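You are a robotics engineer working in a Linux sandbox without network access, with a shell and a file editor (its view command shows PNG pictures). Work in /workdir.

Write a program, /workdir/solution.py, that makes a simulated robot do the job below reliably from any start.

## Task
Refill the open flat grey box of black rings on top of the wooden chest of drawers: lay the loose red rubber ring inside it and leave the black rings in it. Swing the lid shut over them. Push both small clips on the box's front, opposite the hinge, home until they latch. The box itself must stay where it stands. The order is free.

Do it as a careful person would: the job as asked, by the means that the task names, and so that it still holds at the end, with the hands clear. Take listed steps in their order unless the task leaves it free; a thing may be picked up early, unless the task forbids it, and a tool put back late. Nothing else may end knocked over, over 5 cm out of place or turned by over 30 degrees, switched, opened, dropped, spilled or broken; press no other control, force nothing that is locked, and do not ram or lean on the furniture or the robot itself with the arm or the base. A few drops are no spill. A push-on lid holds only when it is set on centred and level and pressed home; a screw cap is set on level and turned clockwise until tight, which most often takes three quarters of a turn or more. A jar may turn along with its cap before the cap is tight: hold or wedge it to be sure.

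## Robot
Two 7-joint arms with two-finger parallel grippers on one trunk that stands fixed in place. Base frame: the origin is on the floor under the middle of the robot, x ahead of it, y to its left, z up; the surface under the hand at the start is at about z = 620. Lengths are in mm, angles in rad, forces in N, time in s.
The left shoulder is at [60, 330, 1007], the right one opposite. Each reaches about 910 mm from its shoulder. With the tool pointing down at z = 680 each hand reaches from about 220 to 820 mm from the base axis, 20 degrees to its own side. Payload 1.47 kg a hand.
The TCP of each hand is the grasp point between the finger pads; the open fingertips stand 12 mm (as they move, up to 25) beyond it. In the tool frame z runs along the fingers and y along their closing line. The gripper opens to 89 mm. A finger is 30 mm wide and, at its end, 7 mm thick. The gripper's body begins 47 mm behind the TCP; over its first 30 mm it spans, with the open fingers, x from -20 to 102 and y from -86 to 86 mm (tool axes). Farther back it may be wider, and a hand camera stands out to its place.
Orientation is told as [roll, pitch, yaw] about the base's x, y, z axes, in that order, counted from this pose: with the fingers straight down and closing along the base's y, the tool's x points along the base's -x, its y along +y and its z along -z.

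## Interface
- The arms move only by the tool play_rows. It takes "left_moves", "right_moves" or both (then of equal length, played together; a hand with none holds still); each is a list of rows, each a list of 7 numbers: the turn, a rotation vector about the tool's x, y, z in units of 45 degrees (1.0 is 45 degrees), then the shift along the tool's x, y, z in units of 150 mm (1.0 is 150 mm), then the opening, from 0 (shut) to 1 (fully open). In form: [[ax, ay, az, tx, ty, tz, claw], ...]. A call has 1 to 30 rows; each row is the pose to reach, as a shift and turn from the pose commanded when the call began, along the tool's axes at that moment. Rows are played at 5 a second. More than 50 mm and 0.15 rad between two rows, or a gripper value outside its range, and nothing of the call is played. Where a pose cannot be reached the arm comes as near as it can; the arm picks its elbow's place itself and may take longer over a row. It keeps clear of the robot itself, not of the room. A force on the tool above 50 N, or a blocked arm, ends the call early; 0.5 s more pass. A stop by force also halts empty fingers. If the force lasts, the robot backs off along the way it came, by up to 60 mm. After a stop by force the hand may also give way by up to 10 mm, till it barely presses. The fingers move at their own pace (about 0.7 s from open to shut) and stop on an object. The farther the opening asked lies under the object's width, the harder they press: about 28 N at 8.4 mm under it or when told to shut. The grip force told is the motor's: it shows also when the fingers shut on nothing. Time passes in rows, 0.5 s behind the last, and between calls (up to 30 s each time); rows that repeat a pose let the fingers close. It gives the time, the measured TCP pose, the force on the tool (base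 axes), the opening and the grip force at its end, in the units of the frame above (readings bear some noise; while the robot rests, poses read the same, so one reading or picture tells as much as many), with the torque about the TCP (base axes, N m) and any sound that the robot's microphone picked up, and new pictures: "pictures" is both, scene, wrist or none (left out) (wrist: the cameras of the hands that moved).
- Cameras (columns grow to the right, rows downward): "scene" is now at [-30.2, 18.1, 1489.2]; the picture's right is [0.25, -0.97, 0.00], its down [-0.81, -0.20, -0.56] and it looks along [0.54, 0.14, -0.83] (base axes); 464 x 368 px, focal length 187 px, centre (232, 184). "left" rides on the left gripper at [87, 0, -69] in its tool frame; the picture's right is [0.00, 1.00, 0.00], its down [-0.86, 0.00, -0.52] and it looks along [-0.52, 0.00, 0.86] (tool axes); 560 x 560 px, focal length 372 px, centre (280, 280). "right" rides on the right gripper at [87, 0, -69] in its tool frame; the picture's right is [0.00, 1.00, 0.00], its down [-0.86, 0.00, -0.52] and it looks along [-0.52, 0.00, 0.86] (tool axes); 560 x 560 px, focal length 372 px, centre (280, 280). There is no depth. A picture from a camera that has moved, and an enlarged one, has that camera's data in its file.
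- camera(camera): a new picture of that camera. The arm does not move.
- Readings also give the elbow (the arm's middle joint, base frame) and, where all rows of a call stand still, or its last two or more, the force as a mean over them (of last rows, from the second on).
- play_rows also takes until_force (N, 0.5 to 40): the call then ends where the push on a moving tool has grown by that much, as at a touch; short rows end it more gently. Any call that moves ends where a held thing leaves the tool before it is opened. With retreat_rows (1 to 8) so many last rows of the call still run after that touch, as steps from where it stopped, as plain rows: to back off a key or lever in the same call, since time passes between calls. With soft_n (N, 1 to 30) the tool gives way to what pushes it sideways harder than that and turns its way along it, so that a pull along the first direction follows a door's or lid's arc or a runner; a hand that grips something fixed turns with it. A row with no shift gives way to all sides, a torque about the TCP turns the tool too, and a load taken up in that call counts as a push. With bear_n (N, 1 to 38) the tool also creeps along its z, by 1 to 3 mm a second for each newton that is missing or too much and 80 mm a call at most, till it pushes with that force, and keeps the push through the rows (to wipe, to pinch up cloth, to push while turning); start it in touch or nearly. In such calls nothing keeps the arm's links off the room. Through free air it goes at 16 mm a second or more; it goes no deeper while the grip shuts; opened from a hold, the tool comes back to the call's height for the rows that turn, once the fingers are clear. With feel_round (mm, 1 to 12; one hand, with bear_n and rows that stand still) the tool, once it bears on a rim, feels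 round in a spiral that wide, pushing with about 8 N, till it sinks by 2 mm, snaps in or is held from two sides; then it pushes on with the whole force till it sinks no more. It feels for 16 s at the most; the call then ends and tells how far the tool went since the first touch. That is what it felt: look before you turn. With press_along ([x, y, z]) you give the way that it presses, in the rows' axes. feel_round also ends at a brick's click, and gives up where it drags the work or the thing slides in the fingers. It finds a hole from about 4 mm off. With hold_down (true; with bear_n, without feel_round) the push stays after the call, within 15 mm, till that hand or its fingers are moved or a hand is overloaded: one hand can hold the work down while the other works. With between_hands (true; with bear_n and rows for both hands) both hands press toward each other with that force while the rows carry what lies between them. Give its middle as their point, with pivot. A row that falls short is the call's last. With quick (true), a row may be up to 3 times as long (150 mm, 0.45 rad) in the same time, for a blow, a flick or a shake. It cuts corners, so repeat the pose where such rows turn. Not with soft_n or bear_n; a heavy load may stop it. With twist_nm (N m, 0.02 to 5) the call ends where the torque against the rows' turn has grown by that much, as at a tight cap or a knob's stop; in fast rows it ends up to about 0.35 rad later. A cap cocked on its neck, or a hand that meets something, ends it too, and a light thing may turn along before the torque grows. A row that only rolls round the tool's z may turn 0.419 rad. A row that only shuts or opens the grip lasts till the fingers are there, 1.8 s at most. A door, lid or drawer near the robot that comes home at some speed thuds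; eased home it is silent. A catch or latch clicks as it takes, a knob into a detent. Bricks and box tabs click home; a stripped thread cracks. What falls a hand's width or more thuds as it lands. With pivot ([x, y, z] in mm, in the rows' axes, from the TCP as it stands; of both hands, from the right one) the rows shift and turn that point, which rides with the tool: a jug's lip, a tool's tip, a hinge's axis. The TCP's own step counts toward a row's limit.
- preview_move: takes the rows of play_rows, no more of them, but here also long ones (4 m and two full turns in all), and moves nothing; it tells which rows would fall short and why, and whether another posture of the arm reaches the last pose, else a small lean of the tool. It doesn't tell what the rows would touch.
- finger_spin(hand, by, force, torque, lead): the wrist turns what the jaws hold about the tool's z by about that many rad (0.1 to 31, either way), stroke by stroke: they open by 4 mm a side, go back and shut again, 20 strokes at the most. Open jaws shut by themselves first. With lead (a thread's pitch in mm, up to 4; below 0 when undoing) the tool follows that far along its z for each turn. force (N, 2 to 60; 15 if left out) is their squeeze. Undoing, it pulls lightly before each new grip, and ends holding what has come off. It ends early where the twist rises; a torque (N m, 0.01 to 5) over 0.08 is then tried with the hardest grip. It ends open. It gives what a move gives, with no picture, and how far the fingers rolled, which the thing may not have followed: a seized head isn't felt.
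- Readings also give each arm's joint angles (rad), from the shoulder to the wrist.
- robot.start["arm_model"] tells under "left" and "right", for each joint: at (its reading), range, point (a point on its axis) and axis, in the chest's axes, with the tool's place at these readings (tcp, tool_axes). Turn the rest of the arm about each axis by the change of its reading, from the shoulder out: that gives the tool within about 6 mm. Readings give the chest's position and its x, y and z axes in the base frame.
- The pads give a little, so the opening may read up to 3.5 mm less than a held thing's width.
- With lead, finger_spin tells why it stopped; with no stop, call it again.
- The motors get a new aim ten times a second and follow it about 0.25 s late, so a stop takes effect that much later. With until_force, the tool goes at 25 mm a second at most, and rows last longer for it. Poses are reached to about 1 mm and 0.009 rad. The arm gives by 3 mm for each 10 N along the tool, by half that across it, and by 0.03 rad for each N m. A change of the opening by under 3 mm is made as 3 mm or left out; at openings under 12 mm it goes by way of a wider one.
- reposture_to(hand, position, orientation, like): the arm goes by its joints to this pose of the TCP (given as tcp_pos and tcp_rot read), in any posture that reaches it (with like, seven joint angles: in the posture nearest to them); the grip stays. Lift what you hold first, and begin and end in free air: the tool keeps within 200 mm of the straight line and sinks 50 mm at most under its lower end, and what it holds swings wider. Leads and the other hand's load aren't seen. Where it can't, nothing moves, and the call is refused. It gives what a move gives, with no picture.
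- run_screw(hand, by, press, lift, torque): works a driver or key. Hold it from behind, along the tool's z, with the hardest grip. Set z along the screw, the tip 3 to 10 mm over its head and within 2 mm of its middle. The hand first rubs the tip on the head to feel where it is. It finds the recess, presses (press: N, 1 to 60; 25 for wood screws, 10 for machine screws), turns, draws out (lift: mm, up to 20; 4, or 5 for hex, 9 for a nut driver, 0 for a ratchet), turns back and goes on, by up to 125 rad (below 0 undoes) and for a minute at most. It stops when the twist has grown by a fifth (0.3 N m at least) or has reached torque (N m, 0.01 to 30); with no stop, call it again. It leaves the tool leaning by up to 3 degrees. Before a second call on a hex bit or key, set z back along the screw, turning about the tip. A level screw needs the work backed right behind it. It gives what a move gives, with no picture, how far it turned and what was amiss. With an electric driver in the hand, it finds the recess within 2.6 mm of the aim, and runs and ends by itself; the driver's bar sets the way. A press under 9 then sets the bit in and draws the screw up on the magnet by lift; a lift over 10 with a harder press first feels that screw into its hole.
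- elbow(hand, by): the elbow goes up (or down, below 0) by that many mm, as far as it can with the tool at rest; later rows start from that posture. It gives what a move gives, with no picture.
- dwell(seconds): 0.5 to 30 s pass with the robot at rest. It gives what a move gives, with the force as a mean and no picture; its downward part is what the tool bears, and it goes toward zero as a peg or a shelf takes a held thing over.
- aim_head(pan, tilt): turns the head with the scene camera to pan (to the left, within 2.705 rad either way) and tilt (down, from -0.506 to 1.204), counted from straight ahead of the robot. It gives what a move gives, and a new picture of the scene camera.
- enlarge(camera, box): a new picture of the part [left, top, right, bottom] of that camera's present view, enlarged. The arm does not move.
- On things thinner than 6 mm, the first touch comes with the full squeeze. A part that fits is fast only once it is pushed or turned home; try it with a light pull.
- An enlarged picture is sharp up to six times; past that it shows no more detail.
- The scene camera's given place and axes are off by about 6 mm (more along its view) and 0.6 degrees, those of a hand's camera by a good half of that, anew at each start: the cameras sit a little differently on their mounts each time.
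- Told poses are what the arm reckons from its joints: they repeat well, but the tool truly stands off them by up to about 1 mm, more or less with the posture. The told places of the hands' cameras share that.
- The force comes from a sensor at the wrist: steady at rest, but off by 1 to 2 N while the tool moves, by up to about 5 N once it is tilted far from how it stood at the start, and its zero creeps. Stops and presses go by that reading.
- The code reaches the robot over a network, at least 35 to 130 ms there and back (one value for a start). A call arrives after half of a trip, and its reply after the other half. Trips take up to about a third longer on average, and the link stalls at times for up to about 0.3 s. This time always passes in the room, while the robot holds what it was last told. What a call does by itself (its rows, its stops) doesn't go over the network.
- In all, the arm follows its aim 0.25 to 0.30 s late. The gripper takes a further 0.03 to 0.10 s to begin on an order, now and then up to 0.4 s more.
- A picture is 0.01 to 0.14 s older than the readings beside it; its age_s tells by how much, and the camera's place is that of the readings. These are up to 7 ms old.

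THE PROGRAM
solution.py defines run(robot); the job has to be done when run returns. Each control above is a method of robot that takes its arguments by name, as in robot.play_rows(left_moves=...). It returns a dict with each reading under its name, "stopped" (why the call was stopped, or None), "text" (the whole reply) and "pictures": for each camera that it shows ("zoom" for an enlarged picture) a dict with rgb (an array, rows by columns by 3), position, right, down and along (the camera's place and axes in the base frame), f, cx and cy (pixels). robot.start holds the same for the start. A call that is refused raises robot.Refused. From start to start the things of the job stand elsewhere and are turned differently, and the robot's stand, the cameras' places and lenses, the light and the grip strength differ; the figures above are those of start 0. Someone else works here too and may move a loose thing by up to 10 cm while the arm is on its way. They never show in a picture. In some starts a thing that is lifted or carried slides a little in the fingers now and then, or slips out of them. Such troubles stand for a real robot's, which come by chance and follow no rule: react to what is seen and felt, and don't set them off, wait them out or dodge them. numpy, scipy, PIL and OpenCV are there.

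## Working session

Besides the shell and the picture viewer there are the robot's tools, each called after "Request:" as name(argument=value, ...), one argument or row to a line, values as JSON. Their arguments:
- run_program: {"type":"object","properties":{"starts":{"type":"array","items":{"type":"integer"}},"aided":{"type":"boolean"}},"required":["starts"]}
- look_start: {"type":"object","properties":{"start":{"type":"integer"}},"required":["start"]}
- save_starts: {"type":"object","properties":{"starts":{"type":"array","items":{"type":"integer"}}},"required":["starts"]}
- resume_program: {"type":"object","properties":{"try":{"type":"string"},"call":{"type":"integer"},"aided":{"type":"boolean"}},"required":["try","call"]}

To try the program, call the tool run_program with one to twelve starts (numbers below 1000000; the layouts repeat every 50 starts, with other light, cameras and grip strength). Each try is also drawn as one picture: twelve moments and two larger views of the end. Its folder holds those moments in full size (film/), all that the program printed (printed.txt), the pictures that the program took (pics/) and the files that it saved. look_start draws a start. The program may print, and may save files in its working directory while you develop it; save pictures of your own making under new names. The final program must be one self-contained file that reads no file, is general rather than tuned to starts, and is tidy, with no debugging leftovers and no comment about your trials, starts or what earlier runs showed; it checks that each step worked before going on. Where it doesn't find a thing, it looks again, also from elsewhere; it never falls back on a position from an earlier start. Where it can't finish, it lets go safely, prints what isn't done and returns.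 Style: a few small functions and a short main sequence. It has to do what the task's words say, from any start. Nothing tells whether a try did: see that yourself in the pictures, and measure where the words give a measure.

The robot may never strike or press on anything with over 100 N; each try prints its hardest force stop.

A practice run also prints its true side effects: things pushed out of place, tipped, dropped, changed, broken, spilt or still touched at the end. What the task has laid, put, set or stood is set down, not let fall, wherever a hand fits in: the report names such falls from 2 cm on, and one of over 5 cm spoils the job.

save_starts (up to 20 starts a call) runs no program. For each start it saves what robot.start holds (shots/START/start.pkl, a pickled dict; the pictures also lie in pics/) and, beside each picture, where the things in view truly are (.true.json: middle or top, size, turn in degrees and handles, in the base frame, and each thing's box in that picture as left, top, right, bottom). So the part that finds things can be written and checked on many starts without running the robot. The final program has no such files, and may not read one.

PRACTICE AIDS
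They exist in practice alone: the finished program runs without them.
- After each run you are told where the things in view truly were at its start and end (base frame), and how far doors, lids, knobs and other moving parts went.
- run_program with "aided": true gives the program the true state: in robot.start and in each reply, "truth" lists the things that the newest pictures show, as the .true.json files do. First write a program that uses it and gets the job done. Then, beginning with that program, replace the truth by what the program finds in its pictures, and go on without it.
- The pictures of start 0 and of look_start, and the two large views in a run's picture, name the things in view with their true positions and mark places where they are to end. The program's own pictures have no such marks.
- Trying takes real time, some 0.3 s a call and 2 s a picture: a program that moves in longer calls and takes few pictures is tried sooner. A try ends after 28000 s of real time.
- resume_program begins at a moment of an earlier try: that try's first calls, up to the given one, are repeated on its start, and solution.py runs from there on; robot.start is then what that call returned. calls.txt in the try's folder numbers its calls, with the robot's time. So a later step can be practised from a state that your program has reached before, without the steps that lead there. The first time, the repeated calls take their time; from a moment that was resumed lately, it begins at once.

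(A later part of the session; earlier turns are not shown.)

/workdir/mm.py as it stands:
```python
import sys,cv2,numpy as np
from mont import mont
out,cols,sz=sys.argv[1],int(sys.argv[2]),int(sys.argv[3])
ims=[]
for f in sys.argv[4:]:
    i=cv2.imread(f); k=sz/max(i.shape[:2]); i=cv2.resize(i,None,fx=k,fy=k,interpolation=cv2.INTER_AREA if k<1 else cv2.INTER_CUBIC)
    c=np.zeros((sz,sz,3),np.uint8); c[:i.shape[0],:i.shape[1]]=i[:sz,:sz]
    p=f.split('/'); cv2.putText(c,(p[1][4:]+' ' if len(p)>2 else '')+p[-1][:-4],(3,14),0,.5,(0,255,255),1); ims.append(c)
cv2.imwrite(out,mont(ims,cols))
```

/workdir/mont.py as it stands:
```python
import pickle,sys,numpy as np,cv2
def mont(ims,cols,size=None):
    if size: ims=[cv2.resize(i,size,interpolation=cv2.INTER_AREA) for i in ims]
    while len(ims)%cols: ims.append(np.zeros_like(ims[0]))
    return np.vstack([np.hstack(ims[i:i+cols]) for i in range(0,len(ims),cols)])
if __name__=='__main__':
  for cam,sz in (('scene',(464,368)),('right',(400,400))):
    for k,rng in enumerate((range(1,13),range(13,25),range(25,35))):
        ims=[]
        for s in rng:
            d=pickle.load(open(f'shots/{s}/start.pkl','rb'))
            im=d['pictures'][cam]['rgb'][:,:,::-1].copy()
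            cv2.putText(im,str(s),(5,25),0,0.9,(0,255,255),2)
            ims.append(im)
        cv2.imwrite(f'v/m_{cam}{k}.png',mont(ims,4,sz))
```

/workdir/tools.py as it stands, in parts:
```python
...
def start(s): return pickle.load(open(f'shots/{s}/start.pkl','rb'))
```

View /tmp/a.png

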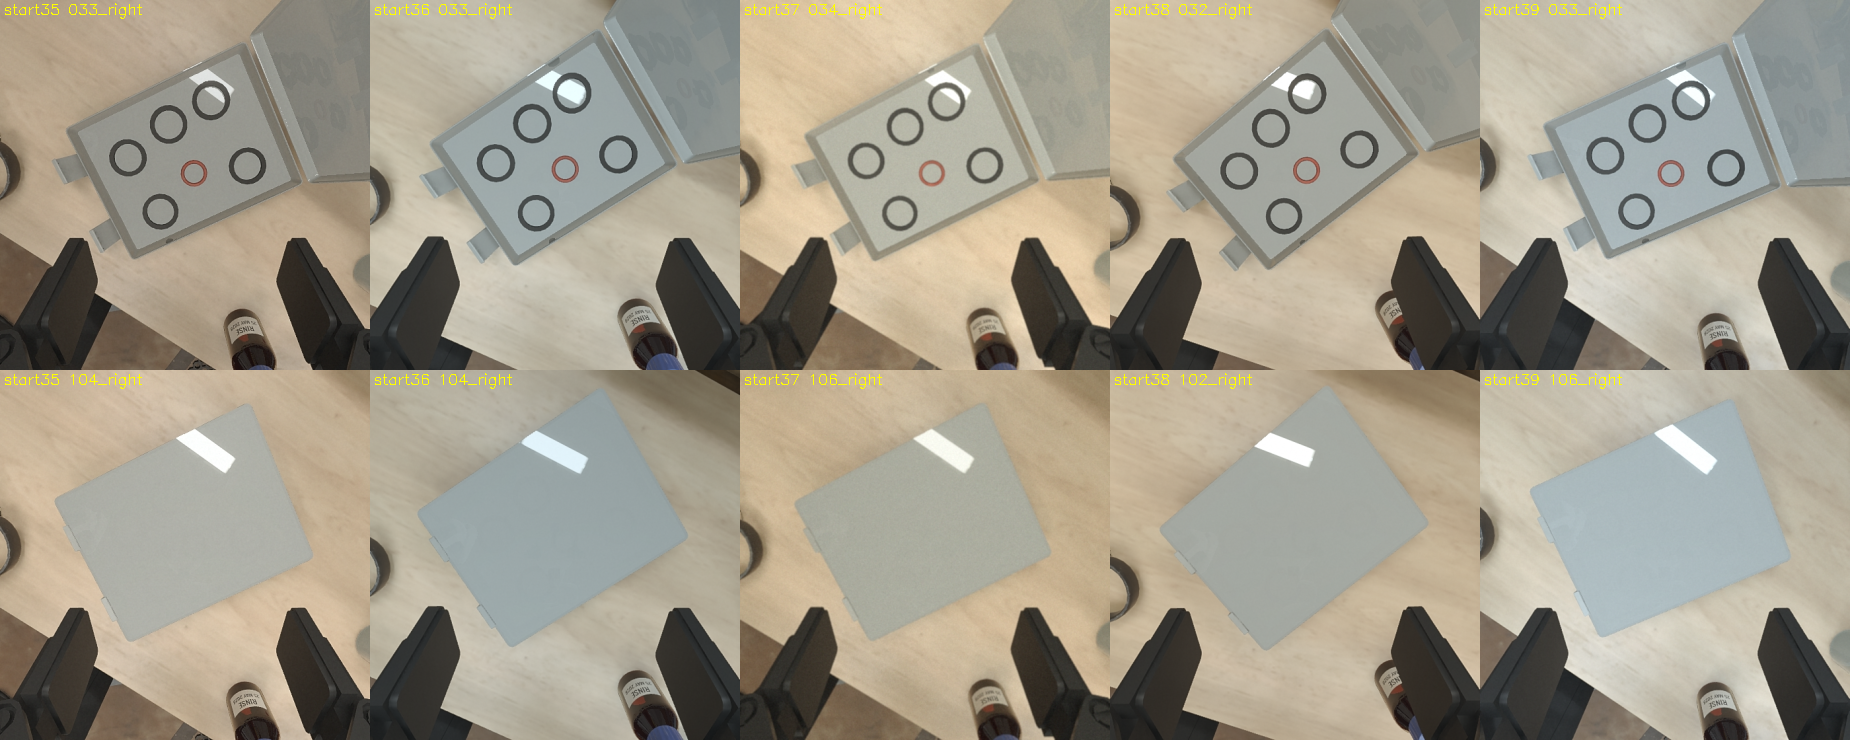

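Request:
run_program(
  starts=[40,41,42,43,44,45,46,47,48,49],
)

```text
start 40: the program ran to its end; ended at 179 s after 85 calls; force stops 0; side effects: none; picture: runs/056_start40/film.png
truly, at the start (base frame, mm): silicone seal middle [404.0, -198.0, 623.0], turned 95.0 degrees; seal box middle [647.0, -71.0, 640.0], turned -121.0 degrees; seal box lid middle [847.0, -190.0, 803.0], turned to 110.0 degrees (shut 0.0, open 110.0); seal box left clip middle [528.0, 69.0, 664.0], turned to 30.0 degrees (shut 0.0, open 80.0); seal box right clip middle [467.0, -34.0, 664.0], turned to 30.0 degrees (shut 0.0, open 80.0); cap middle [450.0, -338.0, 749.0], turned 140.0 degrees
truly, at the end (base frame, mm): silicone seal middle [631.0, -98.0, 626.0], turned 86.0 degrees; seal box middle [647.0, -70.0, 640.0], turned -121.0 degrees; seal box lid middle [647.0, -70.0, 681.0], turned to -0.0 degrees (shut 0.0, open 110.0); seal box left clip middle [540.0, 63.0, 668.0], turned to 0.0 degrees (shut 0.0, open 80.0); seal box right clip middle [478.0, -40.0, 668.0], turned to 0.0 degrees (shut 0.0, open 80.0); cap middle [390.0, -468.0, 749.0], turned 90.0 degrees; cap middle [450.0, -338.0, 749.0], turned 140.0 degrees; sample bottle middle [390.0, -468.0, 688.0], turned 90.0 degrees; reagent bottle middle [450.0, -338.0, 688.0], turned 140.0 degrees
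truly, parts that move: seal box lid turns from 0 (shut) to 110 (open) degrees: 110 at the start, -0 to 110 on the way, -0 at the end; seal box left clip turns from 0 (shut) to 80 (open) degrees: 30 at the start, -0 to 30.1 on the way, 0 at the end; seal box right clip turns from 0 (shut) to 80 (open) degrees: 30 at the start, -0 to 30.1 on the way, 0 at the end; top sheet stock chest drawer slides from 0 (shut) to 613 (open) mm: 0 at the start, 0 to 0 on the way, 0 at the end; second sheet stock chest drawer slides from 0 (shut) to 613 (open) mm: 0 at the start, 0 to 0 on the way, 0 at the end; third sheet stock chest drawer slides from 0 (shut) to 613 (open) mm: 0 at the start, 0 to 0 on the way, 0 at the end; counting scale pan slides from -3 (shut) to 14 (open) mm: 0 at the start, 0 to 0 on the way, 0 at the end

start 41: the program ran to its end; ended at 189 s after 87 calls; force stops 0; side effects: none; picture: runs/056_start41/film.png
truly, at the start (base frame, mm): silicone seal middle [310.0, 48.0, 623.0], turned 77.0 degrees; seal box middle [620.0, 50.0, 640.0], turned -120.0 degrees; seal box lid middle [822.0, -66.0, 803.0], turned to 110.0 degrees (shut 0.0, open 110.0); seal box left clip middle [500.0, 189.0, 664.0], turned to 30.0 degrees (shut 0.0, open 80.0); seal box right clip middle [440.0, 85.0, 664.0], turned to 30.0 degrees (shut 0.0, open 80.0); cap middle [420.0, -220.0, 749.0], turned 140.0 degrees
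truly, at the end (base frame, mm): silicone seal middle [606.0, 22.0, 626.0], turned 68.0 degrees; seal box middle [620.0, 51.0, 640.0], turned -120.0 degrees; seal box lid middle [620.0, 51.0, 681.0], turned to -0.0 degrees (shut 0.0, open 110.0); seal box left clip middle [512.0, 183.0, 668.0], turned to 0.0 degrees (shut 0.0, open 80.0); seal box right clip middle [451.0, 79.0, 668.0], turned to 0.0 degrees (shut 0.0, open 80.0); cap middle [360.0, -350.0, 749.0], turned 90.0 degrees; cap middle [420.0, -220.0, 749.0], turned 140.0 degrees; sample bottle middle [360.0, -350.0, 688.0], turned 90.0 degrees; ear defenders middle [420.0, 350.0, 661.0], turned 160.0 degrees
truly, parts that move: seal box lid turns from 0 (shut) to 110 (open) degrees: 110 at the start, -0 to 110 on the way, -0 at the end; seal box left clip turns from 0 (shut) to 80 (open) degrees: 30 at the start, -0 to 30.1 on the way, 0 at the end; seal box right clip turns from 0 (shut) to 80 (open) degrees: 30 at the start, -0 to 30.1 on the way, 0 at the end; top sheet stock chest drawer slides from 0 (shut) to 613 (open) mm: 0 at the start, 0 to 0 on the way, 0 at the end; second sheet stock chest drawer slides from 0 (shut) to 613 (open) mm: 0 at the start, 0 to 0 on the way, 0 at the end; third sheet stock chest drawer slides from 0 (shut) to 613 (open) mm: 0 at the start, 0 to 0 on the way, 0 at the end; counting scale pan slides from -3 (shut) to 14 (open) mm: 0 at the start, 0 to 0 on the way, 0 at the end; battery charger switch turns from 0 (shut) to 90 (open) degrees: 0 at the start, 0 to 0 on the way, 0 at the end

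start 42: the program ran to its end; ended at 187 s after 84 calls; force stops 0; side effects: none; picture: runs/056_start42/film.png
truly, at the start (base frame, mm): silicone seal middle [291.0, -59.0, 623.0], turned -32.0 degrees; seal box middle [601.0, -50.0, 640.0], turned -120.0 degrees; seal box lid middle [803.0, -166.0, 803.0], turned to 110.0 degrees (shut 0.0, open 110.0); seal box left clip middle [481.0, 89.0, 664.0], turned to 30.0 degrees (shut 0.0, open 80.0); seal box right clip middle [421.0, -15.0, 664.0], turned to 30.0 degrees (shut 0.0, open 80.0)
truly, at the end (base frame, mm): silicone seal middle [586.0, -79.0, 626.0], turned -25.0 degrees; seal box middle [601.0, -49.0, 640.0], turned -120.0 degrees; seal box lid middle [601.0, -49.0, 681.0], turned to -0.0 degrees (shut 0.0, open 110.0); seal box left clip middle [493.0, 84.0, 668.0], turned to 0.0 degrees (shut 0.0, open 80.0); seal box right clip middle [432.0, -20.0, 668.0], turned to 0.0 degrees (shut 0.0, open 80.0); cap middle [341.0, -450.0, 749.0], turned 90.0 degrees; cap middle [401.0, -320.0, 749.0], turned 140.0 degrees; sample bottle middle [341.0, -450.0, 688.0], turned 90.0 degrees; reagent bottle middle [401.0, -320.0, 688.0], turned 140.0 degrees
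truly, parts that move: seal box lid turns from 0 (shut) to 110 (open) degrees: 110 at the start, -0 to 110 on the way, -0 at the end; seal box left clip turns from 0 (shut) to 80 (open) degrees: 30 at the start, -0 to 30.1 on the way, 0 at the end; seal box right clip turns from 0 (shut) to 80 (open) degrees: 30 at the start, 0 to 30.1 on the way, 0 at the end; top sheet stock chest drawer slides from 0 (shut) to 613 (open) mm: 0 at the start, 0 to 0 on the way, 0 at the end; second sheet stock chest drawer slides from 0 (shut) to 613 (open) mm: 0 at the start, 0 to 0 on the way, 0 at the end; third sheet stock chest drawer slides from 0 (shut) to 613 (open) mm: 0 at the start, 0 to 0 on the way, 0 at the end; counting scale pan slides from -3 (shut) to 14 (open) mm: 0 at the start, 0 to 0 on the way, 0 at the end

start 43: the program ran to its end; ended at 181 s after 85 calls; force stops 0; side effects: none; picture: runs/056_start43/film.png
truly, at the start (base frame, mm): silicone seal middle [367.0, -24.0, 623.0], turned -146.0 degrees; seal box middle [647.0, 85.0, 640.0], turned -121.0 degrees; seal box lid middle [847.0, -34.0, 803.0], turned to 110.0 degrees (shut 0.0, open 110.0); seal box left clip middle [528.0, 225.0, 664.0], turned to 30.0 degrees (shut 0.0, open 80.0); seal box right clip middle [467.0, 122.0, 664.0], turned to 30.0 degrees (shut 0.0, open 80.0)
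truly, at the end (base frame, mm): silicone seal middle [795.0, 108.0, 638.0], turned -82.0 degrees; seal box middle [647.0, 86.0, 640.0], turned -121.0 degrees; seal box lid middle [647.0, 86.0, 681.0], turned to -0.0 degrees (shut 0.0, open 110.0); seal box left clip middle [540.0, 220.0, 668.0], turned to 0.0 degrees (shut 0.0, open 80.0); seal box right clip middle [479.0, 117.0, 668.0], turned to 0.0 degrees (shut 0.0, open 80.0); cap middle [390.0, -312.0, 749.0], turned 90.0 degrees; cap middle [450.0, -182.0, 749.0], turned 140.0 degrees; sample bottle middle [390.0, -312.0, 688.0], turned 90.0 degrees; ear defenders middle [450.0, 388.0, 661.0], turned 160.0 degrees
truly, parts that move: seal box lid turns from 0 (shut) to 110 (open) degrees: 110 at the start, -0 to 110 on the way, -0 at the end; seal box left clip turns from 0 (shut) to 80 (open) degrees: 30 at the start, -0 to 30.1 on the way, 0 at the end; seal box right clip turns from 0 (shut) to 80 (open) degrees: 30 at the start, 0 to 30.1 on the way, 0 at the end; top sheet stock chest drawer slides from 0 (shut) to 613 (open) mm: 0 at the start, 0 to 0 on the way, 0 at the end; second sheet stock chest drawer slides from 0 (shut) to 613 (open) mm: 0 at the start, 0 to 0 on the way, 0 at the end; third sheet stock chest drawer slides from 0 (shut) to 613 (open) mm: 0 at the start, 0 to 0 on the way, 0 at the end; counting scale pan slides from -3 (shut) to 14 (open) mm: 0 at the start, 0 to 0 on the way, 0 at the end

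start 44: the program ran to its end; ended at 181 s after 86 calls; force stops 0; side effects: none; picture: runs/056_start44/film.png
truly, at the start (base frame, mm): silicone seal middle [362.0, 2.0, 623.0], turned 145.0 degrees; seal box middle [697.0, 5.0, 640.0], turned -121.0 degrees; seal box lid middle [897.0, -114.0, 803.0], turned to 110.0 degrees (shut 0.0, open 110.0); seal box left clip middle [578.0, 145.0, 664.0], turned to 30.0 degrees (shut 0.0, open 80.0); seal box right clip middle [517.0, 42.0, 664.0], turned to 30.0 degrees (shut 0.0, open 80.0)
truly, at the end (base frame, mm): silicone seal middle [686.0, -18.0, 626.0], turned 134.0 degrees; seal box middle [697.0, 7.0, 640.0], turned -121.0 degrees; seal box lid middle [697.0, 7.0, 681.0], turned to -0.0 degrees (shut 0.0, open 110.0); seal box left clip middle [591.0, 140.0, 668.0], turned to 0.0 degrees (shut 0.0, open 80.0); seal box right clip middle [529.0, 37.0, 668.0], turned to 0.0 degrees (shut 0.0, open 80.0); cap middle [440.0, -392.0, 749.0], turned 90.0 degrees; cap middle [500.0, -262.0, 749.0], turned 140.0 degrees; sample bottle middle [440.0, -392.0, 688.0], turned 90.0 degrees
truly, parts that move: seal box lid turns from 0 (shut) to 110 (open) degrees: 110 at the start, -0 to 110 on the way, -0 at the end; seal box left clip turns from 0 (shut) to 80 (open) degrees: 30 at the start, -0 to 30.1 on the way, 0 at the end; seal box right clip turns from 0 (shut) to 80 (open) degrees: 30 at the start, -0 to 30.1 on the way, 0 at the end; top sheet stock chest drawer slides from 0 (shut) to 613 (open) mm: 0 at the start, 0 to 0 on the way, 0 at the end; second sheet stock chest drawer slides from 0 (shut) to 613 (open) mm: 0 at the start, 0 to 0 on the way, 0 at the end;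 third sheet stock chest drawer slides from 0 (shut) to 613 (open) mm: 0 at the start, 0 to 0 on the way, 0 at the end; counting scale pan slides from -3 (shut) to 14 (open) mm: 0 at the start, 0 to 0 on the way, 0 at the end

start 45: the program ran to its end; ended at 180 s after 85 calls; force stops 0; side effects: none; picture: runs/056_start45/film.png
truly, at the start (base frame, mm): silicone seal middle [275.0, -312.0, 623.0], turned -128.0 degrees; seal box middle [681.0, -51.0, 640.0], turned -120.0 degrees; seal box lid middle [865.0, -158.0, 811.0], turned to 102.4 degrees (shut 0.0, open 110.0); seal box left clip middle [561.0, 88.0, 664.0], turned to 30.0 degrees (shut 0.0, open 80.0); seal box right clip middle [501.0, -15.0, 664.0], turned to 30.0 degrees (shut 0.0, open 80.0); cap middle [481.0, -320.0, 749.0], turned 140.0 degrees
truly, at the end (base frame, mm): seal box middle [681.0, -49.0, 640.0], turned -120.0 degrees; seal box lid middle [681.0, -49.0, 681.0], turned to -0.0 degrees (shut 0.0, open 110.0); seal box left clip middle [573.0, 84.0, 668.0], turned to 0.0 degrees (shut 0.0, open 80.0); seal box right clip middle [513.0, -20.0, 668.0], turned to 0.0 degrees (shut 0.0, open 80.0); cap middle [421.0, -450.0, 749.0], turned 90.0 degrees; cap middle [481.0, -320.0, 749.0], turned 140.0 degrees; sample bottle middle [421.0, -450.0, 688.0], turned 90.0 degrees; reagent bottle middle [481.0, -320.0, 688.0], turned 140.0 degrees
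truly, parts that move: seal box lid turns from 0 (shut) to 110 (open) degrees: 102.4 at the start, -0 to 102.4 on the way, -0 at the end; seal box left clip turns from 0 (shut) to 80 (open) degrees: 30 at the start, 0 to 30.1 on the way, 0 at the end; seal box right clip turns from 0 (shut) to 80 (open) degrees: 30 at the start, 0 to 30.1 on the way, 0 at the end; top sheet stock chest drawer slides from 0 (shut) to 613 (open) mm: 0 at the start, 0 to 0 on the way, 0 at the end; second sheet stock chest drawer slides from 0 (shut) to 613 (open) mm: 0 at the start, 0 to 0 on the way, 0 at the end; third sheet stock chest drawer slides from 0 (shut) to 613 (open) mm: 0 at the start, 0 to 0 on the way, 0 at the end; battery charger switch turns from 0 (shut) to 90 (open) degrees: 0 at the start, 0 to 0 on the way, 0 at the end

start 46: the program ran to its end; ended at 192 s after 87 calls; force stops 0; side effects: none; picture: runs/056_start46/film.png
truly, at the start (base frame, mm): silicone seal middle [410.0, 30.0, 623.0], turned 78.0 degrees; seal box middle [682.0, -36.0, 640.0], turned -116.0 degrees; seal box lid middle [873.0, -128.0, 812.0], turned to 102.0 degrees (shut 0.0, open 110.0); seal box left clip middle [552.0, 94.0, 664.0], turned to 30.0 degrees (shut 0.0, open 80.0); seal box right clip middle [500.0, -15.0, 664.0], turned to 30.0 degrees (shut 0.0, open 80.0); cap middle [364.0, -220.0, 749.0], turned 140.0 degrees; cap middle [304.0, -350.0, 749.0], turned 90.0 degrees; reagent bottle middle [364.0, -220.0, 688.0], turned 140.0 degrees
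truly, at the end (base frame, mm): silicone seal middle [670.0, -62.0, 626.0], turned 88.0 degrees; seal box middle [682.0, -35.0, 640.0], turned -116.0 degrees; seal box lid middle [682.0, -35.0, 681.0], turned to -0.0 degrees (shut 0.0, open 110.0); seal box left clip middle [564.0, 89.0, 668.0], turned to 0.0 degrees (shut 0.0, open 80.0); seal box right clip middle [512.0, -19.0, 668.0], turned to 0.0 degrees (shut 0.0, open 80.0); cap middle [304.0, -350.0, 749.0], turned 90.0 degrees; cap middle [364.0, -220.0, 749.0], turned 140.0 degrees; sample bottle middle [304.0, -350.0, 688.0], turned 90.0 degrees; ear defenders middle [364.0, 350.0, 661.0], turned 160.0 degrees
truly, parts that move: seal box lid turns from 0 (shut) to 110 (open) degrees: 102 at the start, -0 to 102 on the way, -0 at the end; seal box left clip turns from 0 (shut) to 80 (open) degrees: 30 at the start, -0 to 30.1 on the way, 0 at the end; seal box right clip turns from 0 (shut) to 80 (open) degrees: 30 at the start, -0 to 30.1 on the way, 0 at the end; top sheet stock chest drawer slides from 0 (shut) to 613 (open) mm: 0 at the start, 0 to 0 on the way, 0 at the end; second sheet stock chest drawer slides from 0 (shut) to 613 (open) mm: 0 at the start, 0 to 0 on the way, 0 at the end; third sheet stock chest drawer slides from 0 (shut) to 613 (open) mm: 0 at the start, 0 to 0 on the way, 0 at the end; battery charger switch turns from 0 (shut) to 90 (open) degrees: 0 at the start, 0 to 0 on the way, 0 at the end; counting scale pan slides from -3 (shut) to 14 (open) mm: 0 at the start, 0 to 0 on the way, 0 at the end

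start 47: the program ran to its end; ended at 191 s after 87 calls; force stops 0; side effects: none; picture: runs/056_start47/film.png
truly, at the start (base frame, mm): silicone seal middle [340.0, 112.0, 623.0], turned -88.0 degrees; seal box middle [639.0, 50.0, 640.0], turned -120.0 degrees; seal box lid middle [841.0, -66.0, 803.0], turned to 110.0 degrees (shut 0.0, open 110.0); seal box left clip middle [519.0, 189.0, 664.0], turned to 30.0 degrees (shut 0.0, open 80.0); seal box right clip middle [459.0, 85.0, 664.0], turned to 30.0 degrees (shut 0.0, open 80.0)
truly, at the end (base frame, mm): silicone seal middle [625.0, 23.0, 626.0], turned -86.0 degrees; seal box middle [639.0, 51.0, 640.0], turned -120.0 degrees; seal box lid middle [639.0, 51.0, 681.0], turned to -0.0 degrees (shut 0.0, open 110.0); seal box left clip middle [531.0, 184.0, 668.0], turned to 0.0 degrees (shut 0.0, open 80.0); seal box right clip middle [471.0, 80.0, 668.0], turned to 0.0 degrees (shut 0.0, open 80.0); cap middle [379.0, -350.0, 749.0], turned 90.0 degrees; cap middle [439.0, -220.0, 749.0], turned 140.0 degrees; sample bottle middle [379.0, -350.0, 688.0], turned 90.0 degrees; ear defenders middle [439.0, 350.0, 661.0], turned 160.0 degrees
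truly, parts that move: seal box lid turns from 0 (shut) to 110 (open) degrees: 110 at the start, -0 to 110 on the way, -0 at the end; seal box left clip turns from 0 (shut) to 80 (open) degrees: 30 at the start, 0 to 30.1 on the way, 0 at the end; seal box right clip turns from 0 (shut) to 80 (open) degrees: 30 at the start, -0 to 30.1 on the way, 0 at the end; top sheet stock chest drawer slides from 0 (shut) to 613 (open) mm: 0 at the start, 0 to 0 on the way, 0 at the end; second sheet stock chest drawer slides from 0 (shut) to 613 (open) mm: 0 at the start, 0 to 0 on the way, 0 at the end; third sheet stock chest drawer slides from 0 (shut) to 613 (open) mm: 0 at the start, 0 to 0 on the way, 0 at the end; counting scale pan slides from -3 (shut) to 14 (open) mm: 0 at the start, 0 to 0 on the way, 0 at the end

start 48: the program ran to its end; ended at 179 s after 85 calls; force stops 0; side effects: none; picture: runs/056_start48/film.png
truly, at the start (base frame, mm): silicone seal middle [459.0, 53.0, 623.0], turned 28.0 degrees; seal box middle [697.0, 131.0, 640.0], turned -121.0 degrees; seal box lid middle [897.0, 12.0, 803.0], turned to 110.0 degrees (shut 0.0, open 110.0); seal box left clip middle [578.0, 271.0, 664.0], turned to 30.0 degrees (shut 0.0, open 80.0); seal box right clip middle [517.0, 168.0, 664.0], turned to 30.0 degrees (shut 0.0, open 80.0); cap middle [500.0, -136.0, 749.0], turned 140.0 degrees
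truly, at the end (base frame, mm): silicone seal middle [687.0, 107.0, 626.0], turned 32.0 degrees; seal box middle [697.0, 133.0, 640.0], turned -121.0 degrees; seal box lid middle [697.0, 133.0, 681.0], turned to -0.0 degrees (shut 0.0, open 110.0); seal box left clip middle [591.0, 267.0, 668.0], turned to 0.0 degrees (shut 0.0, open 80.0); seal box right clip middle [529.0, 164.0, 668.0], turned to 0.0 degrees (shut 0.0, open 80.0); cap middle [440.0, -266.0, 749.0], turned 90.0 degrees; sample bottle middle [440.0, -266.0, 688.0], turned 90.0 degrees
truly, parts that move: seal box lid turns from 0 (shut) to 110 (open) degrees: 110 at the start, -0 to 110 on the way, -0 at the end; seal box left clip turns from 0 (shut) to 80 (open) degrees: 30 at the start, -0 to 30.1 on the way, 0 at the end; seal box right clip turns from 0 (shut) to 80 (open) degrees: 30 at the start, 0 to 30.1 on the way, 0 at the end; top sheet stock chest drawer slides from 0 (shut) to 613 (open) mm: 0 at the start, 0 to 0 on the way, 0 at the end; second sheet stock chest drawer slides from 0 (shut) to 613 (open) mm: 0 at the start, 0 to 0 on the way, 0 at the end; third sheet stock chest drawer slides from 0 (shut) to 613 (open) mm: 0 at the start, 0 to 0 on the way, 0 at the end

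start 49: the program ran to its end; ended at 186 s after 85 calls; force stops 0; side effects: none; picture: runs/056_start49/film.png
truly, at the start (base frame, mm): silicone seal middle [327.0, -197.0, 623.0], turned -137.0 degrees; seal box middle [647.0, 55.0, 640.0], turned -121.0 degrees; seal box lid middle [847.0, -64.0, 803.0], turned to 110.0 degrees (shut 0.0, open 110.0); seal box left clip middle [528.0, 195.0, 664.0], turned to 30.0 degrees (shut 0.0, open 80.0); seal box right clip middle [467.0, 92.0, 664.0], turned to 30.0 degrees (shut 0.0, open 80.0); cap middle [450.0, -212.0, 749.0], turned 140.0 degrees
truly, at the end (base frame, mm): seal box middle [647.0, 56.0, 640.0], turned -121.0 degrees; seal box lid middle [647.0, 56.0, 681.0], turned to -0.0 degrees (shut 0.0, open 110.0); seal box left clip middle [540.0, 190.0, 668.0], turned to 0.0 degrees (shut 0.0, open 80.0); seal box right clip middle [479.0, 87.0, 668.0], turned to 0.0 degrees (shut 0.0, open 80.0); cap middle [390.0, -342.0, 749.0], turned 90.0 degrees; cap middle [450.0, -212.0, 749.0], turned 140.0 degrees; sample bottle middle [390.0, -342.0, 688.0], turned 90.0 degrees; ear defenders middle [450.0, 358.0, 661.0], turned 160.0 degrees
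truly, parts that move: seal box lid turns from 0 (shut) to 110 (open) degrees: 110 at the start, -0 to 110 on the way, -0 at the end; seal box left clip turns from 0 (shut) to 80 (open) degrees: 30 at the start, -0 to 30.1 on the way, 0 at the end; seal box right clip turns from 0 (shut) to 80 (open) degrees: 30 at the start, -0 to 30.1 on the way, 0 at the end; top sheet stock chest drawer slides from 0 (shut) to 613 (open) mm: 0 at the start, 0 to 0 on the way, 0 at the end; second sheet stock chest drawer slides from 0 (shut) to 613 (open) mm: 0 at the start, 0 to 0 on the way, 0 at the end; third sheet stock chest drawer slides from 0 (shut) to 613 (open) mm: 0 at the start, 0 to 0 on the way, 0 at the end; counting scale pan slides from -3 (shut) to 14 (open) mm: 0 at the start, 0 to 0 on the way, 0 at the end
```

```bash
cd /workdir; for s in 40 41 42 43 44 45 46 47 48 49; do echo $s $(ls runs/056_start$s/pics | grep "_right.png" | tr '\n' ' ' | sed 's/_right.png//g'); cat runs/056_start$s/printed.txt; done; python3 mm.py /tmp/a.png 5 370 $(for s in 40 41 42 43 44 45 46 47 48 49; do ls runs/056_start$s/pics/*_right.png | tail -5 | head -1; done); sed -n 12,28p runs/056_start43/calls.txt
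```

```text
40 000 005 008 012 015 033 036 051 080 105
41 000 005 008 011 014 033 036 051 079 106
42 000 005 008 012 015 034 037 052 078 103
43 000 005 008 012 015 033 036 051 081 105
44 000 005 008 011 014 032 035 050 080 105
45 000 005 008 011 014 033 036 051 079 104
46 000 005 008 011 014 033 036 051 080 106
47 000 005 008 012 015 034 037 052 082 106
48 000 005 008 011 014 032 035 050 078 104
49 000 005 008 011 014 032 035 050 079 104
12 32.7 s play_rows
13 33.9 s play_rows
14 35.9 s play_rows
15 37.2 s play_rows
16 39.4 s play_rows
17 40.8 s play_rows
18 47.0 s play_rows
19 49.4 s play_rows
20 52.6 s play_rows
21 54.4 s play_rows
22 56.8 s play_rows
23 58.4 s play_rows
24 58.5 s camera
25 65.1 s play_rows
26 65.2 s camera
27 67.8 s reposture_to
28 70.1 s play_rows
```

View /tmp/a.png

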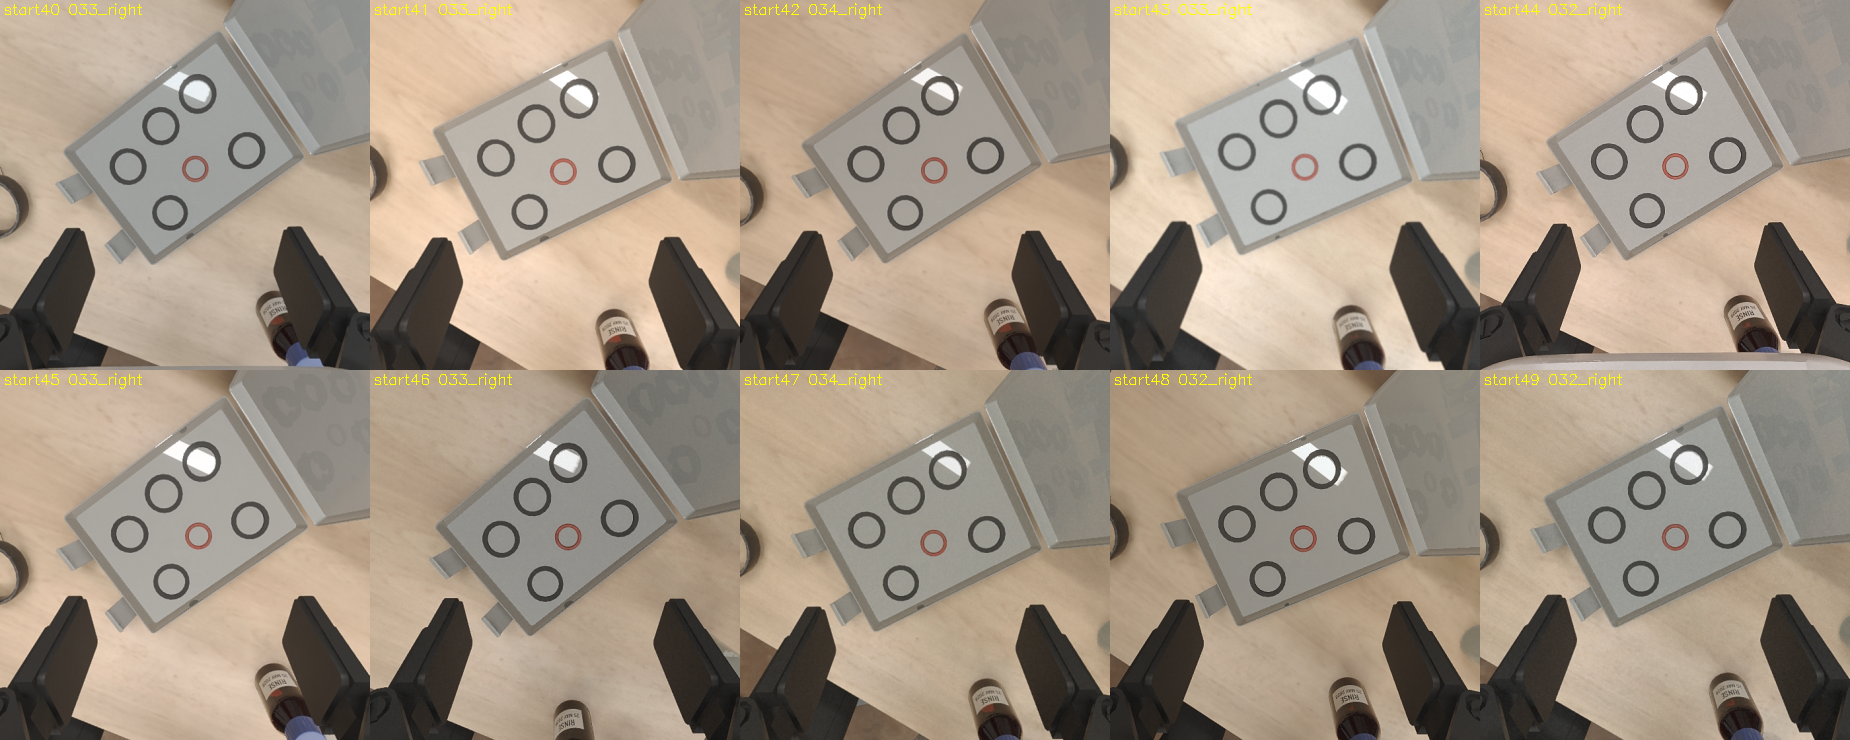

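```bash
cd /workdir && cp solution.py final_v1.py && sed -n 24,90p runs/056_start43/calls.txt | tr '\n' ';' | sed 's/play_rows/p/g'; python3 mm.py /tmp/a.png 4 460 $(ls runs/056_start43/pics/*_right.png | tail -4) $(ls runs/056_start43/film/*.png | sed -n 5,12p)
```

```text
24 58.5 s camera;25 65.1 s p;26 65.2 s camera;27 67.8 s reposture_to;28 70.1 s p;29 74.2 s p;30 80.8 s p;31 86.0 s p;32 88.0 s p;33 89.4 s p;34 91.8 s p;35 94.2 s reposture_to;36 96.6 s p;37 96.7 s camera;38 98.9 s p;39 100.5 s p;40 101.7 s p;41 103.5 s p;42 106.5 s p;43 108.9 s p;44 112.1 s p;45 113.7 s p;46 117.3 s p;47 119.9 s p;48 120.9 s p;49 121.9 s p;50 122.9 s p;51 123.9 s p;52 124.9 s p;53 126.0 s p;54 126.9 s p;55 128.3 s p;56 130.9 s p;57 132.7 s p;58 134.7 s p;59 137.1 s p;60 138.7 s p;61 138.8 s camera;62 141.4 s p;63 142.6 s p;64 144.5 s p;65 147.5 s p;66 149.9 s p;67 151.6 s p;68 153.0 s p;69 156.5 s p;70 159.1 s p;71 160.2 s p;72 161.2 s p;73 162.2 s p;74 163.2 s p;75 164.6 s p;76 166.4 s p;77 168.1 s p;78 170.1 s p;79 171.7 s p;80 173.3 s p;81 173.4 s camera;82 175.2 s p;83 177.9 s reposture_to;84 179.5 s p;85 181.3 s reposture_to;
```

View /tmp/a.png

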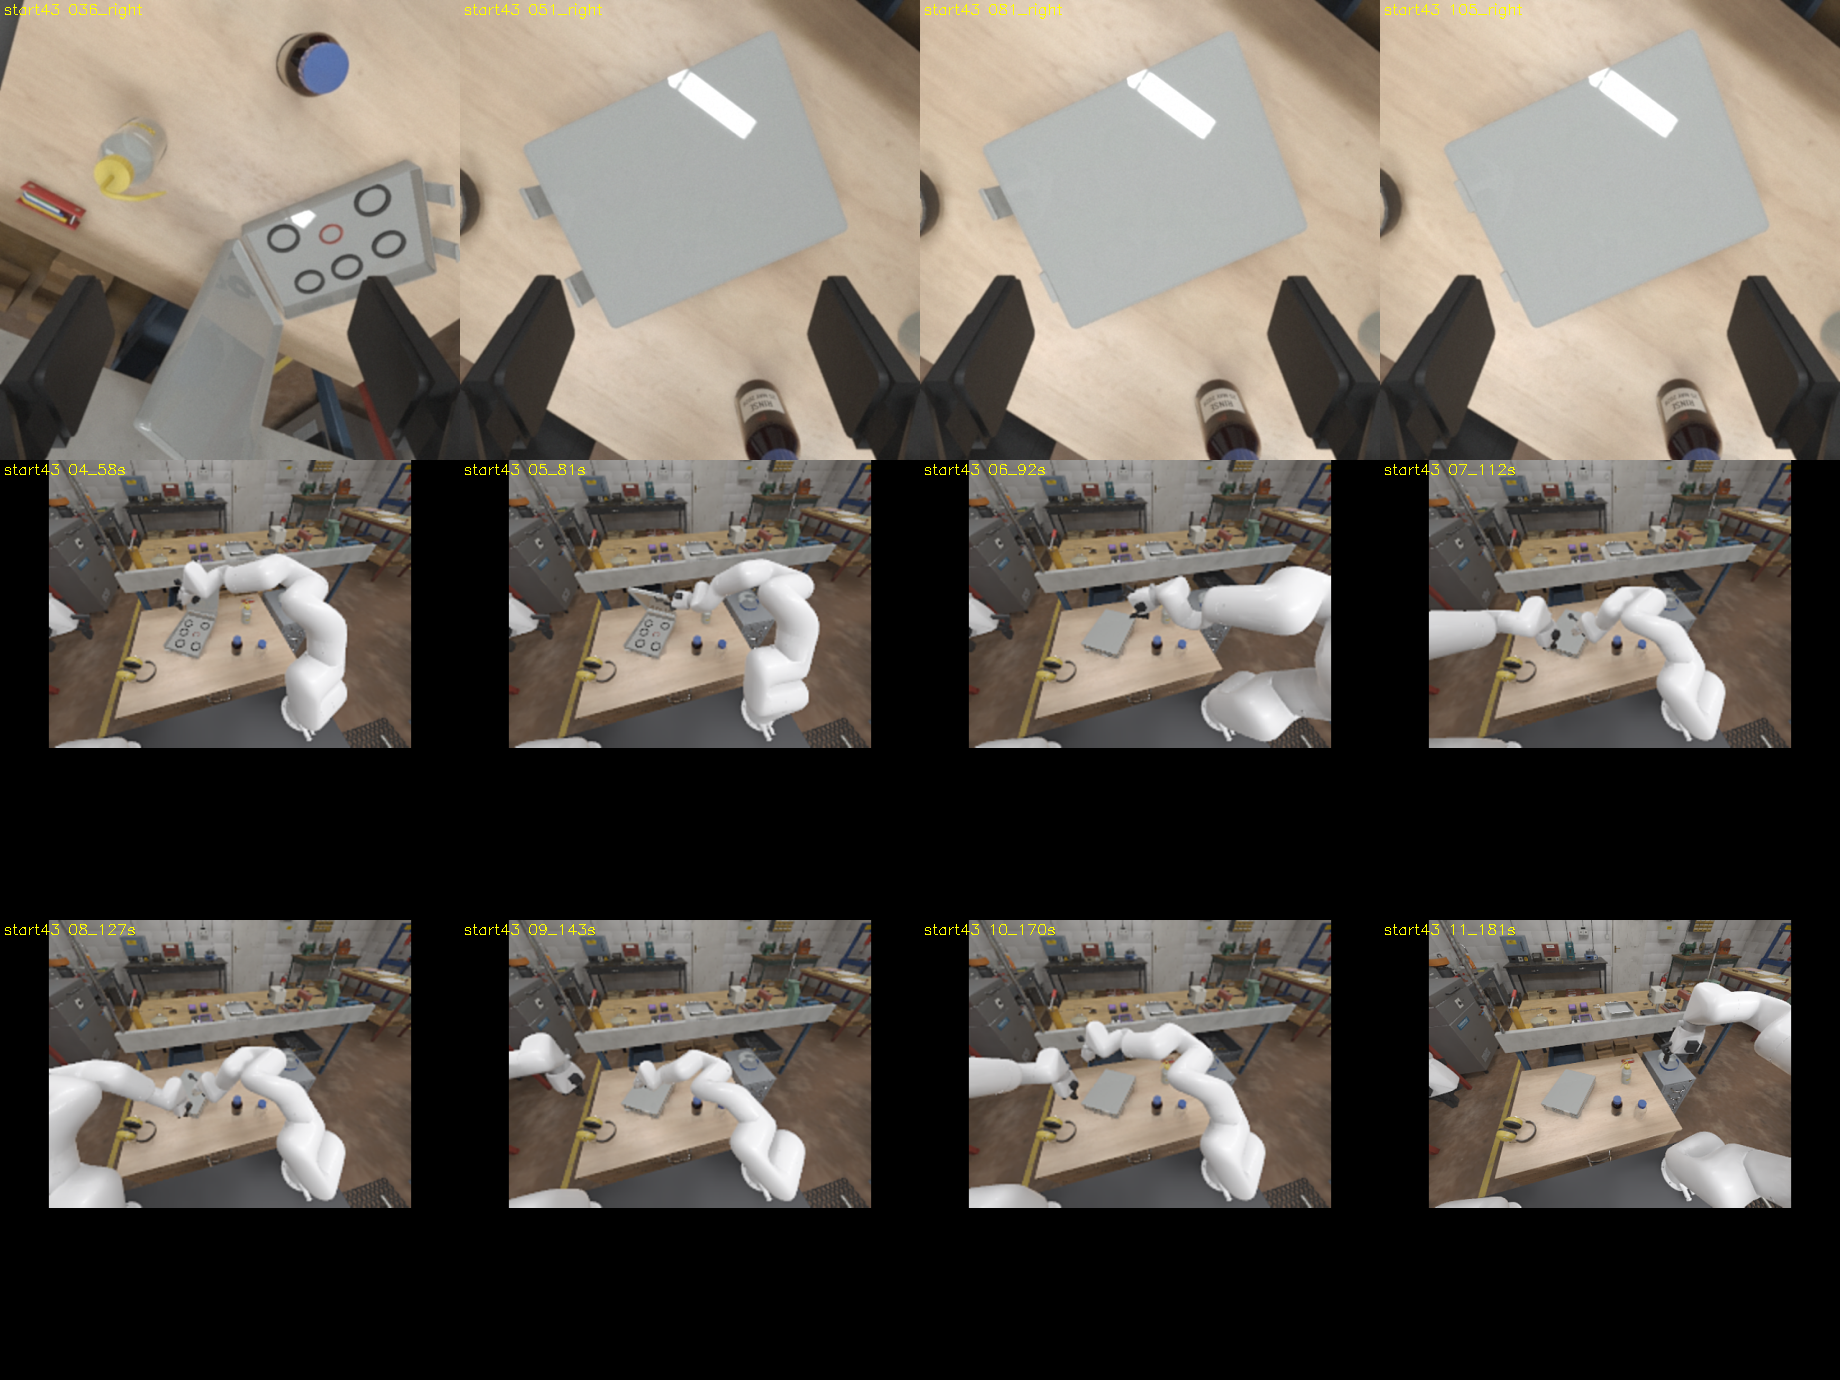

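```bash
cd /workdir && cat > solution.py <<'E'
def run(robot):
    print([l for l in robot.start["text"].split("\n") if "heard" in l or "force:" in l])
E
```

```text
(no output)
```

Request:
resume_program(
  try="056_start43",
  call=37,
)

```text
start 43: the program ran to its end; ended at 97 s after 0 calls; force stops 0; side effects: none; picture: runs/057_start43/film.png
truly, at the start (base frame, mm): silicone seal middle [367.0, -24.0, 623.0], turned -146.0 degrees; seal box middle [647.0, 85.0, 640.0], turned -121.0 degrees; seal box lid middle [847.0, -34.0, 803.0], turned to 110.0 degrees (shut 0.0, open 110.0); seal box left clip middle [528.0, 225.0, 664.0], turned to 30.0 degrees (shut 0.0, open 80.0); seal box right clip middle [467.0, 122.0, 664.0], turned to 30.0 degrees (shut 0.0, open 80.0)
truly, at the end (base frame, mm): silicone seal middle [635.0, 58.0, 626.0], turned -141.0 degrees; seal box middle [647.0, 86.0, 640.0], turned -121.0 degrees; seal box lid middle [647.0, 86.0, 681.0], turned to -0.0 degrees (shut 0.0, open 110.0); seal box left clip middle [529.0, 226.0, 664.0], turned to 30.0 degrees (shut 0.0, open 80.0); seal box right clip middle [467.0, 123.0, 664.0], turned to 30.0 degrees (shut 0.0, open 80.0); shaft seal middle [542.0, 69.0, 626.0], turned -124.0 degrees; shaft seal middle [675.0, 141.0, 626.0], turned -119.0 degrees; shaft seal middle [695.0, -11.0, 626.0], turned -128.0 degrees; shaft seal middle [590.0, 167.0, 626.0], turned -117.0 degrees; cap middle [450.0, -182.0, 749.0], turned 140.0 degrees; shaft seal middle [748.0, 104.0, 626.0], turned -126.0 degrees; reagent bottle middle [450.0, -182.0, 688.0], turned 140.0 degrees; top sheet stock chest drawer middle [541.0, -30.0, 532.0], slid to 0.0 (shut 0.0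, open 613.0); ear defenders middle [450.0, 388.0, 661.0], turned 160.0 degrees
truly, parts that move: seal box lid turns from 0 (shut) to 110 (open) degrees: 110 at the start, -0 to 110 on the way, -0 at the end; seal box left clip turns from 0 (shut) to 80 (open) degrees: 30 at the start, 30 to 30 on the way, 30 at the end; seal box right clip turns from 0 (shut) to 80 (open) degrees: 30 at the start, 30 to 30 on the way, 30 at the end; top sheet stock chest drawer slides from 0 (shut) to 613 (open) mm: 0 at the start, 0 to 0 on the way, 0 at the end; second sheet stock chest drawer slides from 0 (shut) to 613 (open) mm: 0 at the start, 0 to 0 on the way, 0 at the end; third sheet stock chest drawer slides from 0 (shut) to 613 (open) mm: 0 at the start, 0 to 0 on the way, 0 at the end; counting scale pan slides from -3 (shut) to 14 (open) mm: 0 at the start, 0 to 0 on the way, 0 at the end
[]
```

Request:
resume_program(
  try="056_start43",
  call=61,
)

```text
start 43: the program ran to its end; ended at 139 s after 0 calls; force stops 0; side effects: none; picture: runs/058_start43/film.png
truly, at the start (base frame, mm): silicone seal middle [367.0, -24.0, 623.0], turned -146.0 degrees; seal box middle [647.0, 85.0, 640.0], turned -121.0 degrees; seal box lid middle [847.0, -34.0, 803.0], turned to 110.0 degrees (shut 0.0, open 110.0); seal box left clip middle [528.0, 225.0, 664.0], turned to 30.0 degrees (shut 0.0, open 80.0); seal box right clip middle [467.0, 122.0, 664.0], turned to 30.0 degrees (shut 0.0, open 80.0)
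truly, at the end (base frame, mm): seal box middle [647.0, 86.0, 640.0], turned -121.0 degrees; seal box lid middle [647.0, 86.0, 681.0], turned to -0.0 degrees (shut 0.0, open 110.0); seal box left clip middle [529.0, 227.0, 664.0], turned to 30.1 degrees (shut 0.0, open 80.0); seal box right clip middle [479.0, 117.0, 668.0], turned to 0.0 degrees (shut 0.0, open 80.0); ear defenders middle [450.0, 388.0, 661.0], turned 160.0 degrees; cap middle [450.0, -182.0, 749.0], turned 140.0 degrees; reagent bottle middle [450.0, -182.0, 688.0], turned 140.0 degrees; top sheet stock chest drawer middle [541.0, -30.0, 532.0], slid to 0.0 (shut 0.0, open 613.0)
truly, parts that move: seal box lid turns from 0 (shut) to 110 (open) degrees: 110 at the start, -0 to 110 on the way, -0 at the end; seal box left clip turns from 0 (shut) to 80 (open) degrees: 30 at the start, 30 to 30.1 on the way, 30.1 at the end; seal box right clip turns from 0 (shut) to 80 (open) degrees: 30 at the start, 0 to 30.1 on the way, 0 at the end; top sheet stock chest drawer slides from 0 (shut) to 613 (open) mm: 0 at the start, 0 to 0 on the way, 0 at the end; second sheet stock chest drawer slides from 0 (shut) to 613 (open) mm: 0 at the start, 0 to 0 on the way, 0 at the end; third sheet stock chest drawer slides from 0 (shut) to 613 (open) mm: 0 at the start, 0 to 0 on the way, 0 at the end
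[]
```

```bash
cd /workdir && cp final_v1.py solution.py
```

```text
(no output)
```

```bash
cd /workdir && cmp solution.py final_v1.py && echo same; python3 -c "
from PIL import Image
a=[Image.open('runs/%s/film.png'%d) for d in ('056_start43','058_start43')]
print([i.size for i in a])
w,h=a[0].size
o=Image.new('RGB',(w,2*(h*45//100)))
for k,i in enumerate(a): o.paste(i.crop((0,i.size[1]-h*45//100,w,i.size[1])),(0,k*(h*45//100)))
o.save('/tmp/a.png')"
```

```text
same
[(1280, 1000), (1280, 1000)]
```

View /tmp/a.png

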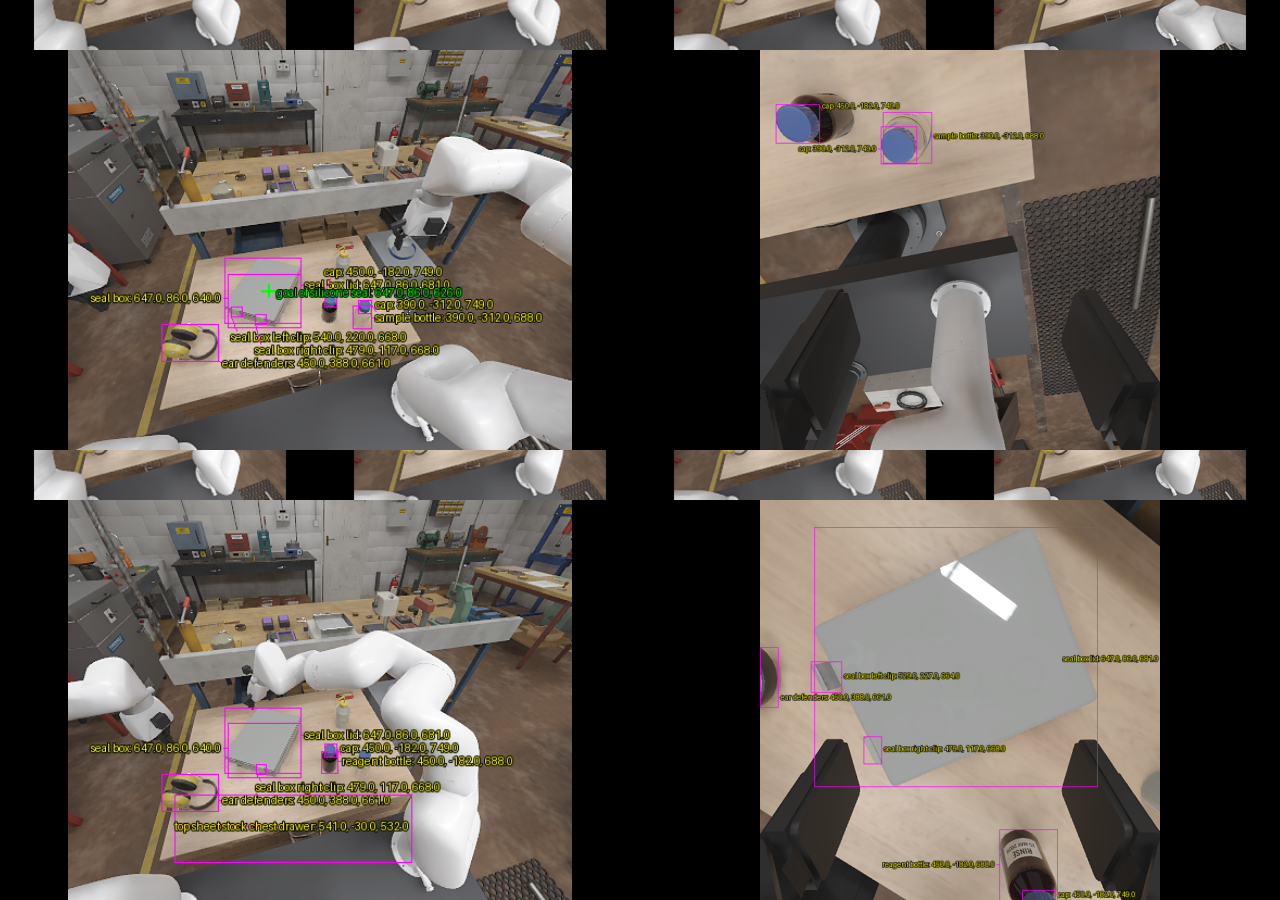

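```bash
cd /workdir && cat > solution.py <<'E'
def run(robot):
    def show(tag, r):
        print(tag, [(t["name"][:4], [round(x) for x in t["centre"]]) for t in r.get("truth", []) if t["name"] in ("silicone seal", "shaft seal")])
    show("start", robot.start)
    for cam in ("left", "right", "scene"):
        show(cam, robot.camera(camera=cam))
    for pan, tilt in ((0, 0.9), (0.3, 1.1), (-0.3, 0.7), (0.1, 0.8)):
        show((pan, tilt), robot.aim_head(pan=pan, tilt=tilt))
E
```

```text
(no output)
```

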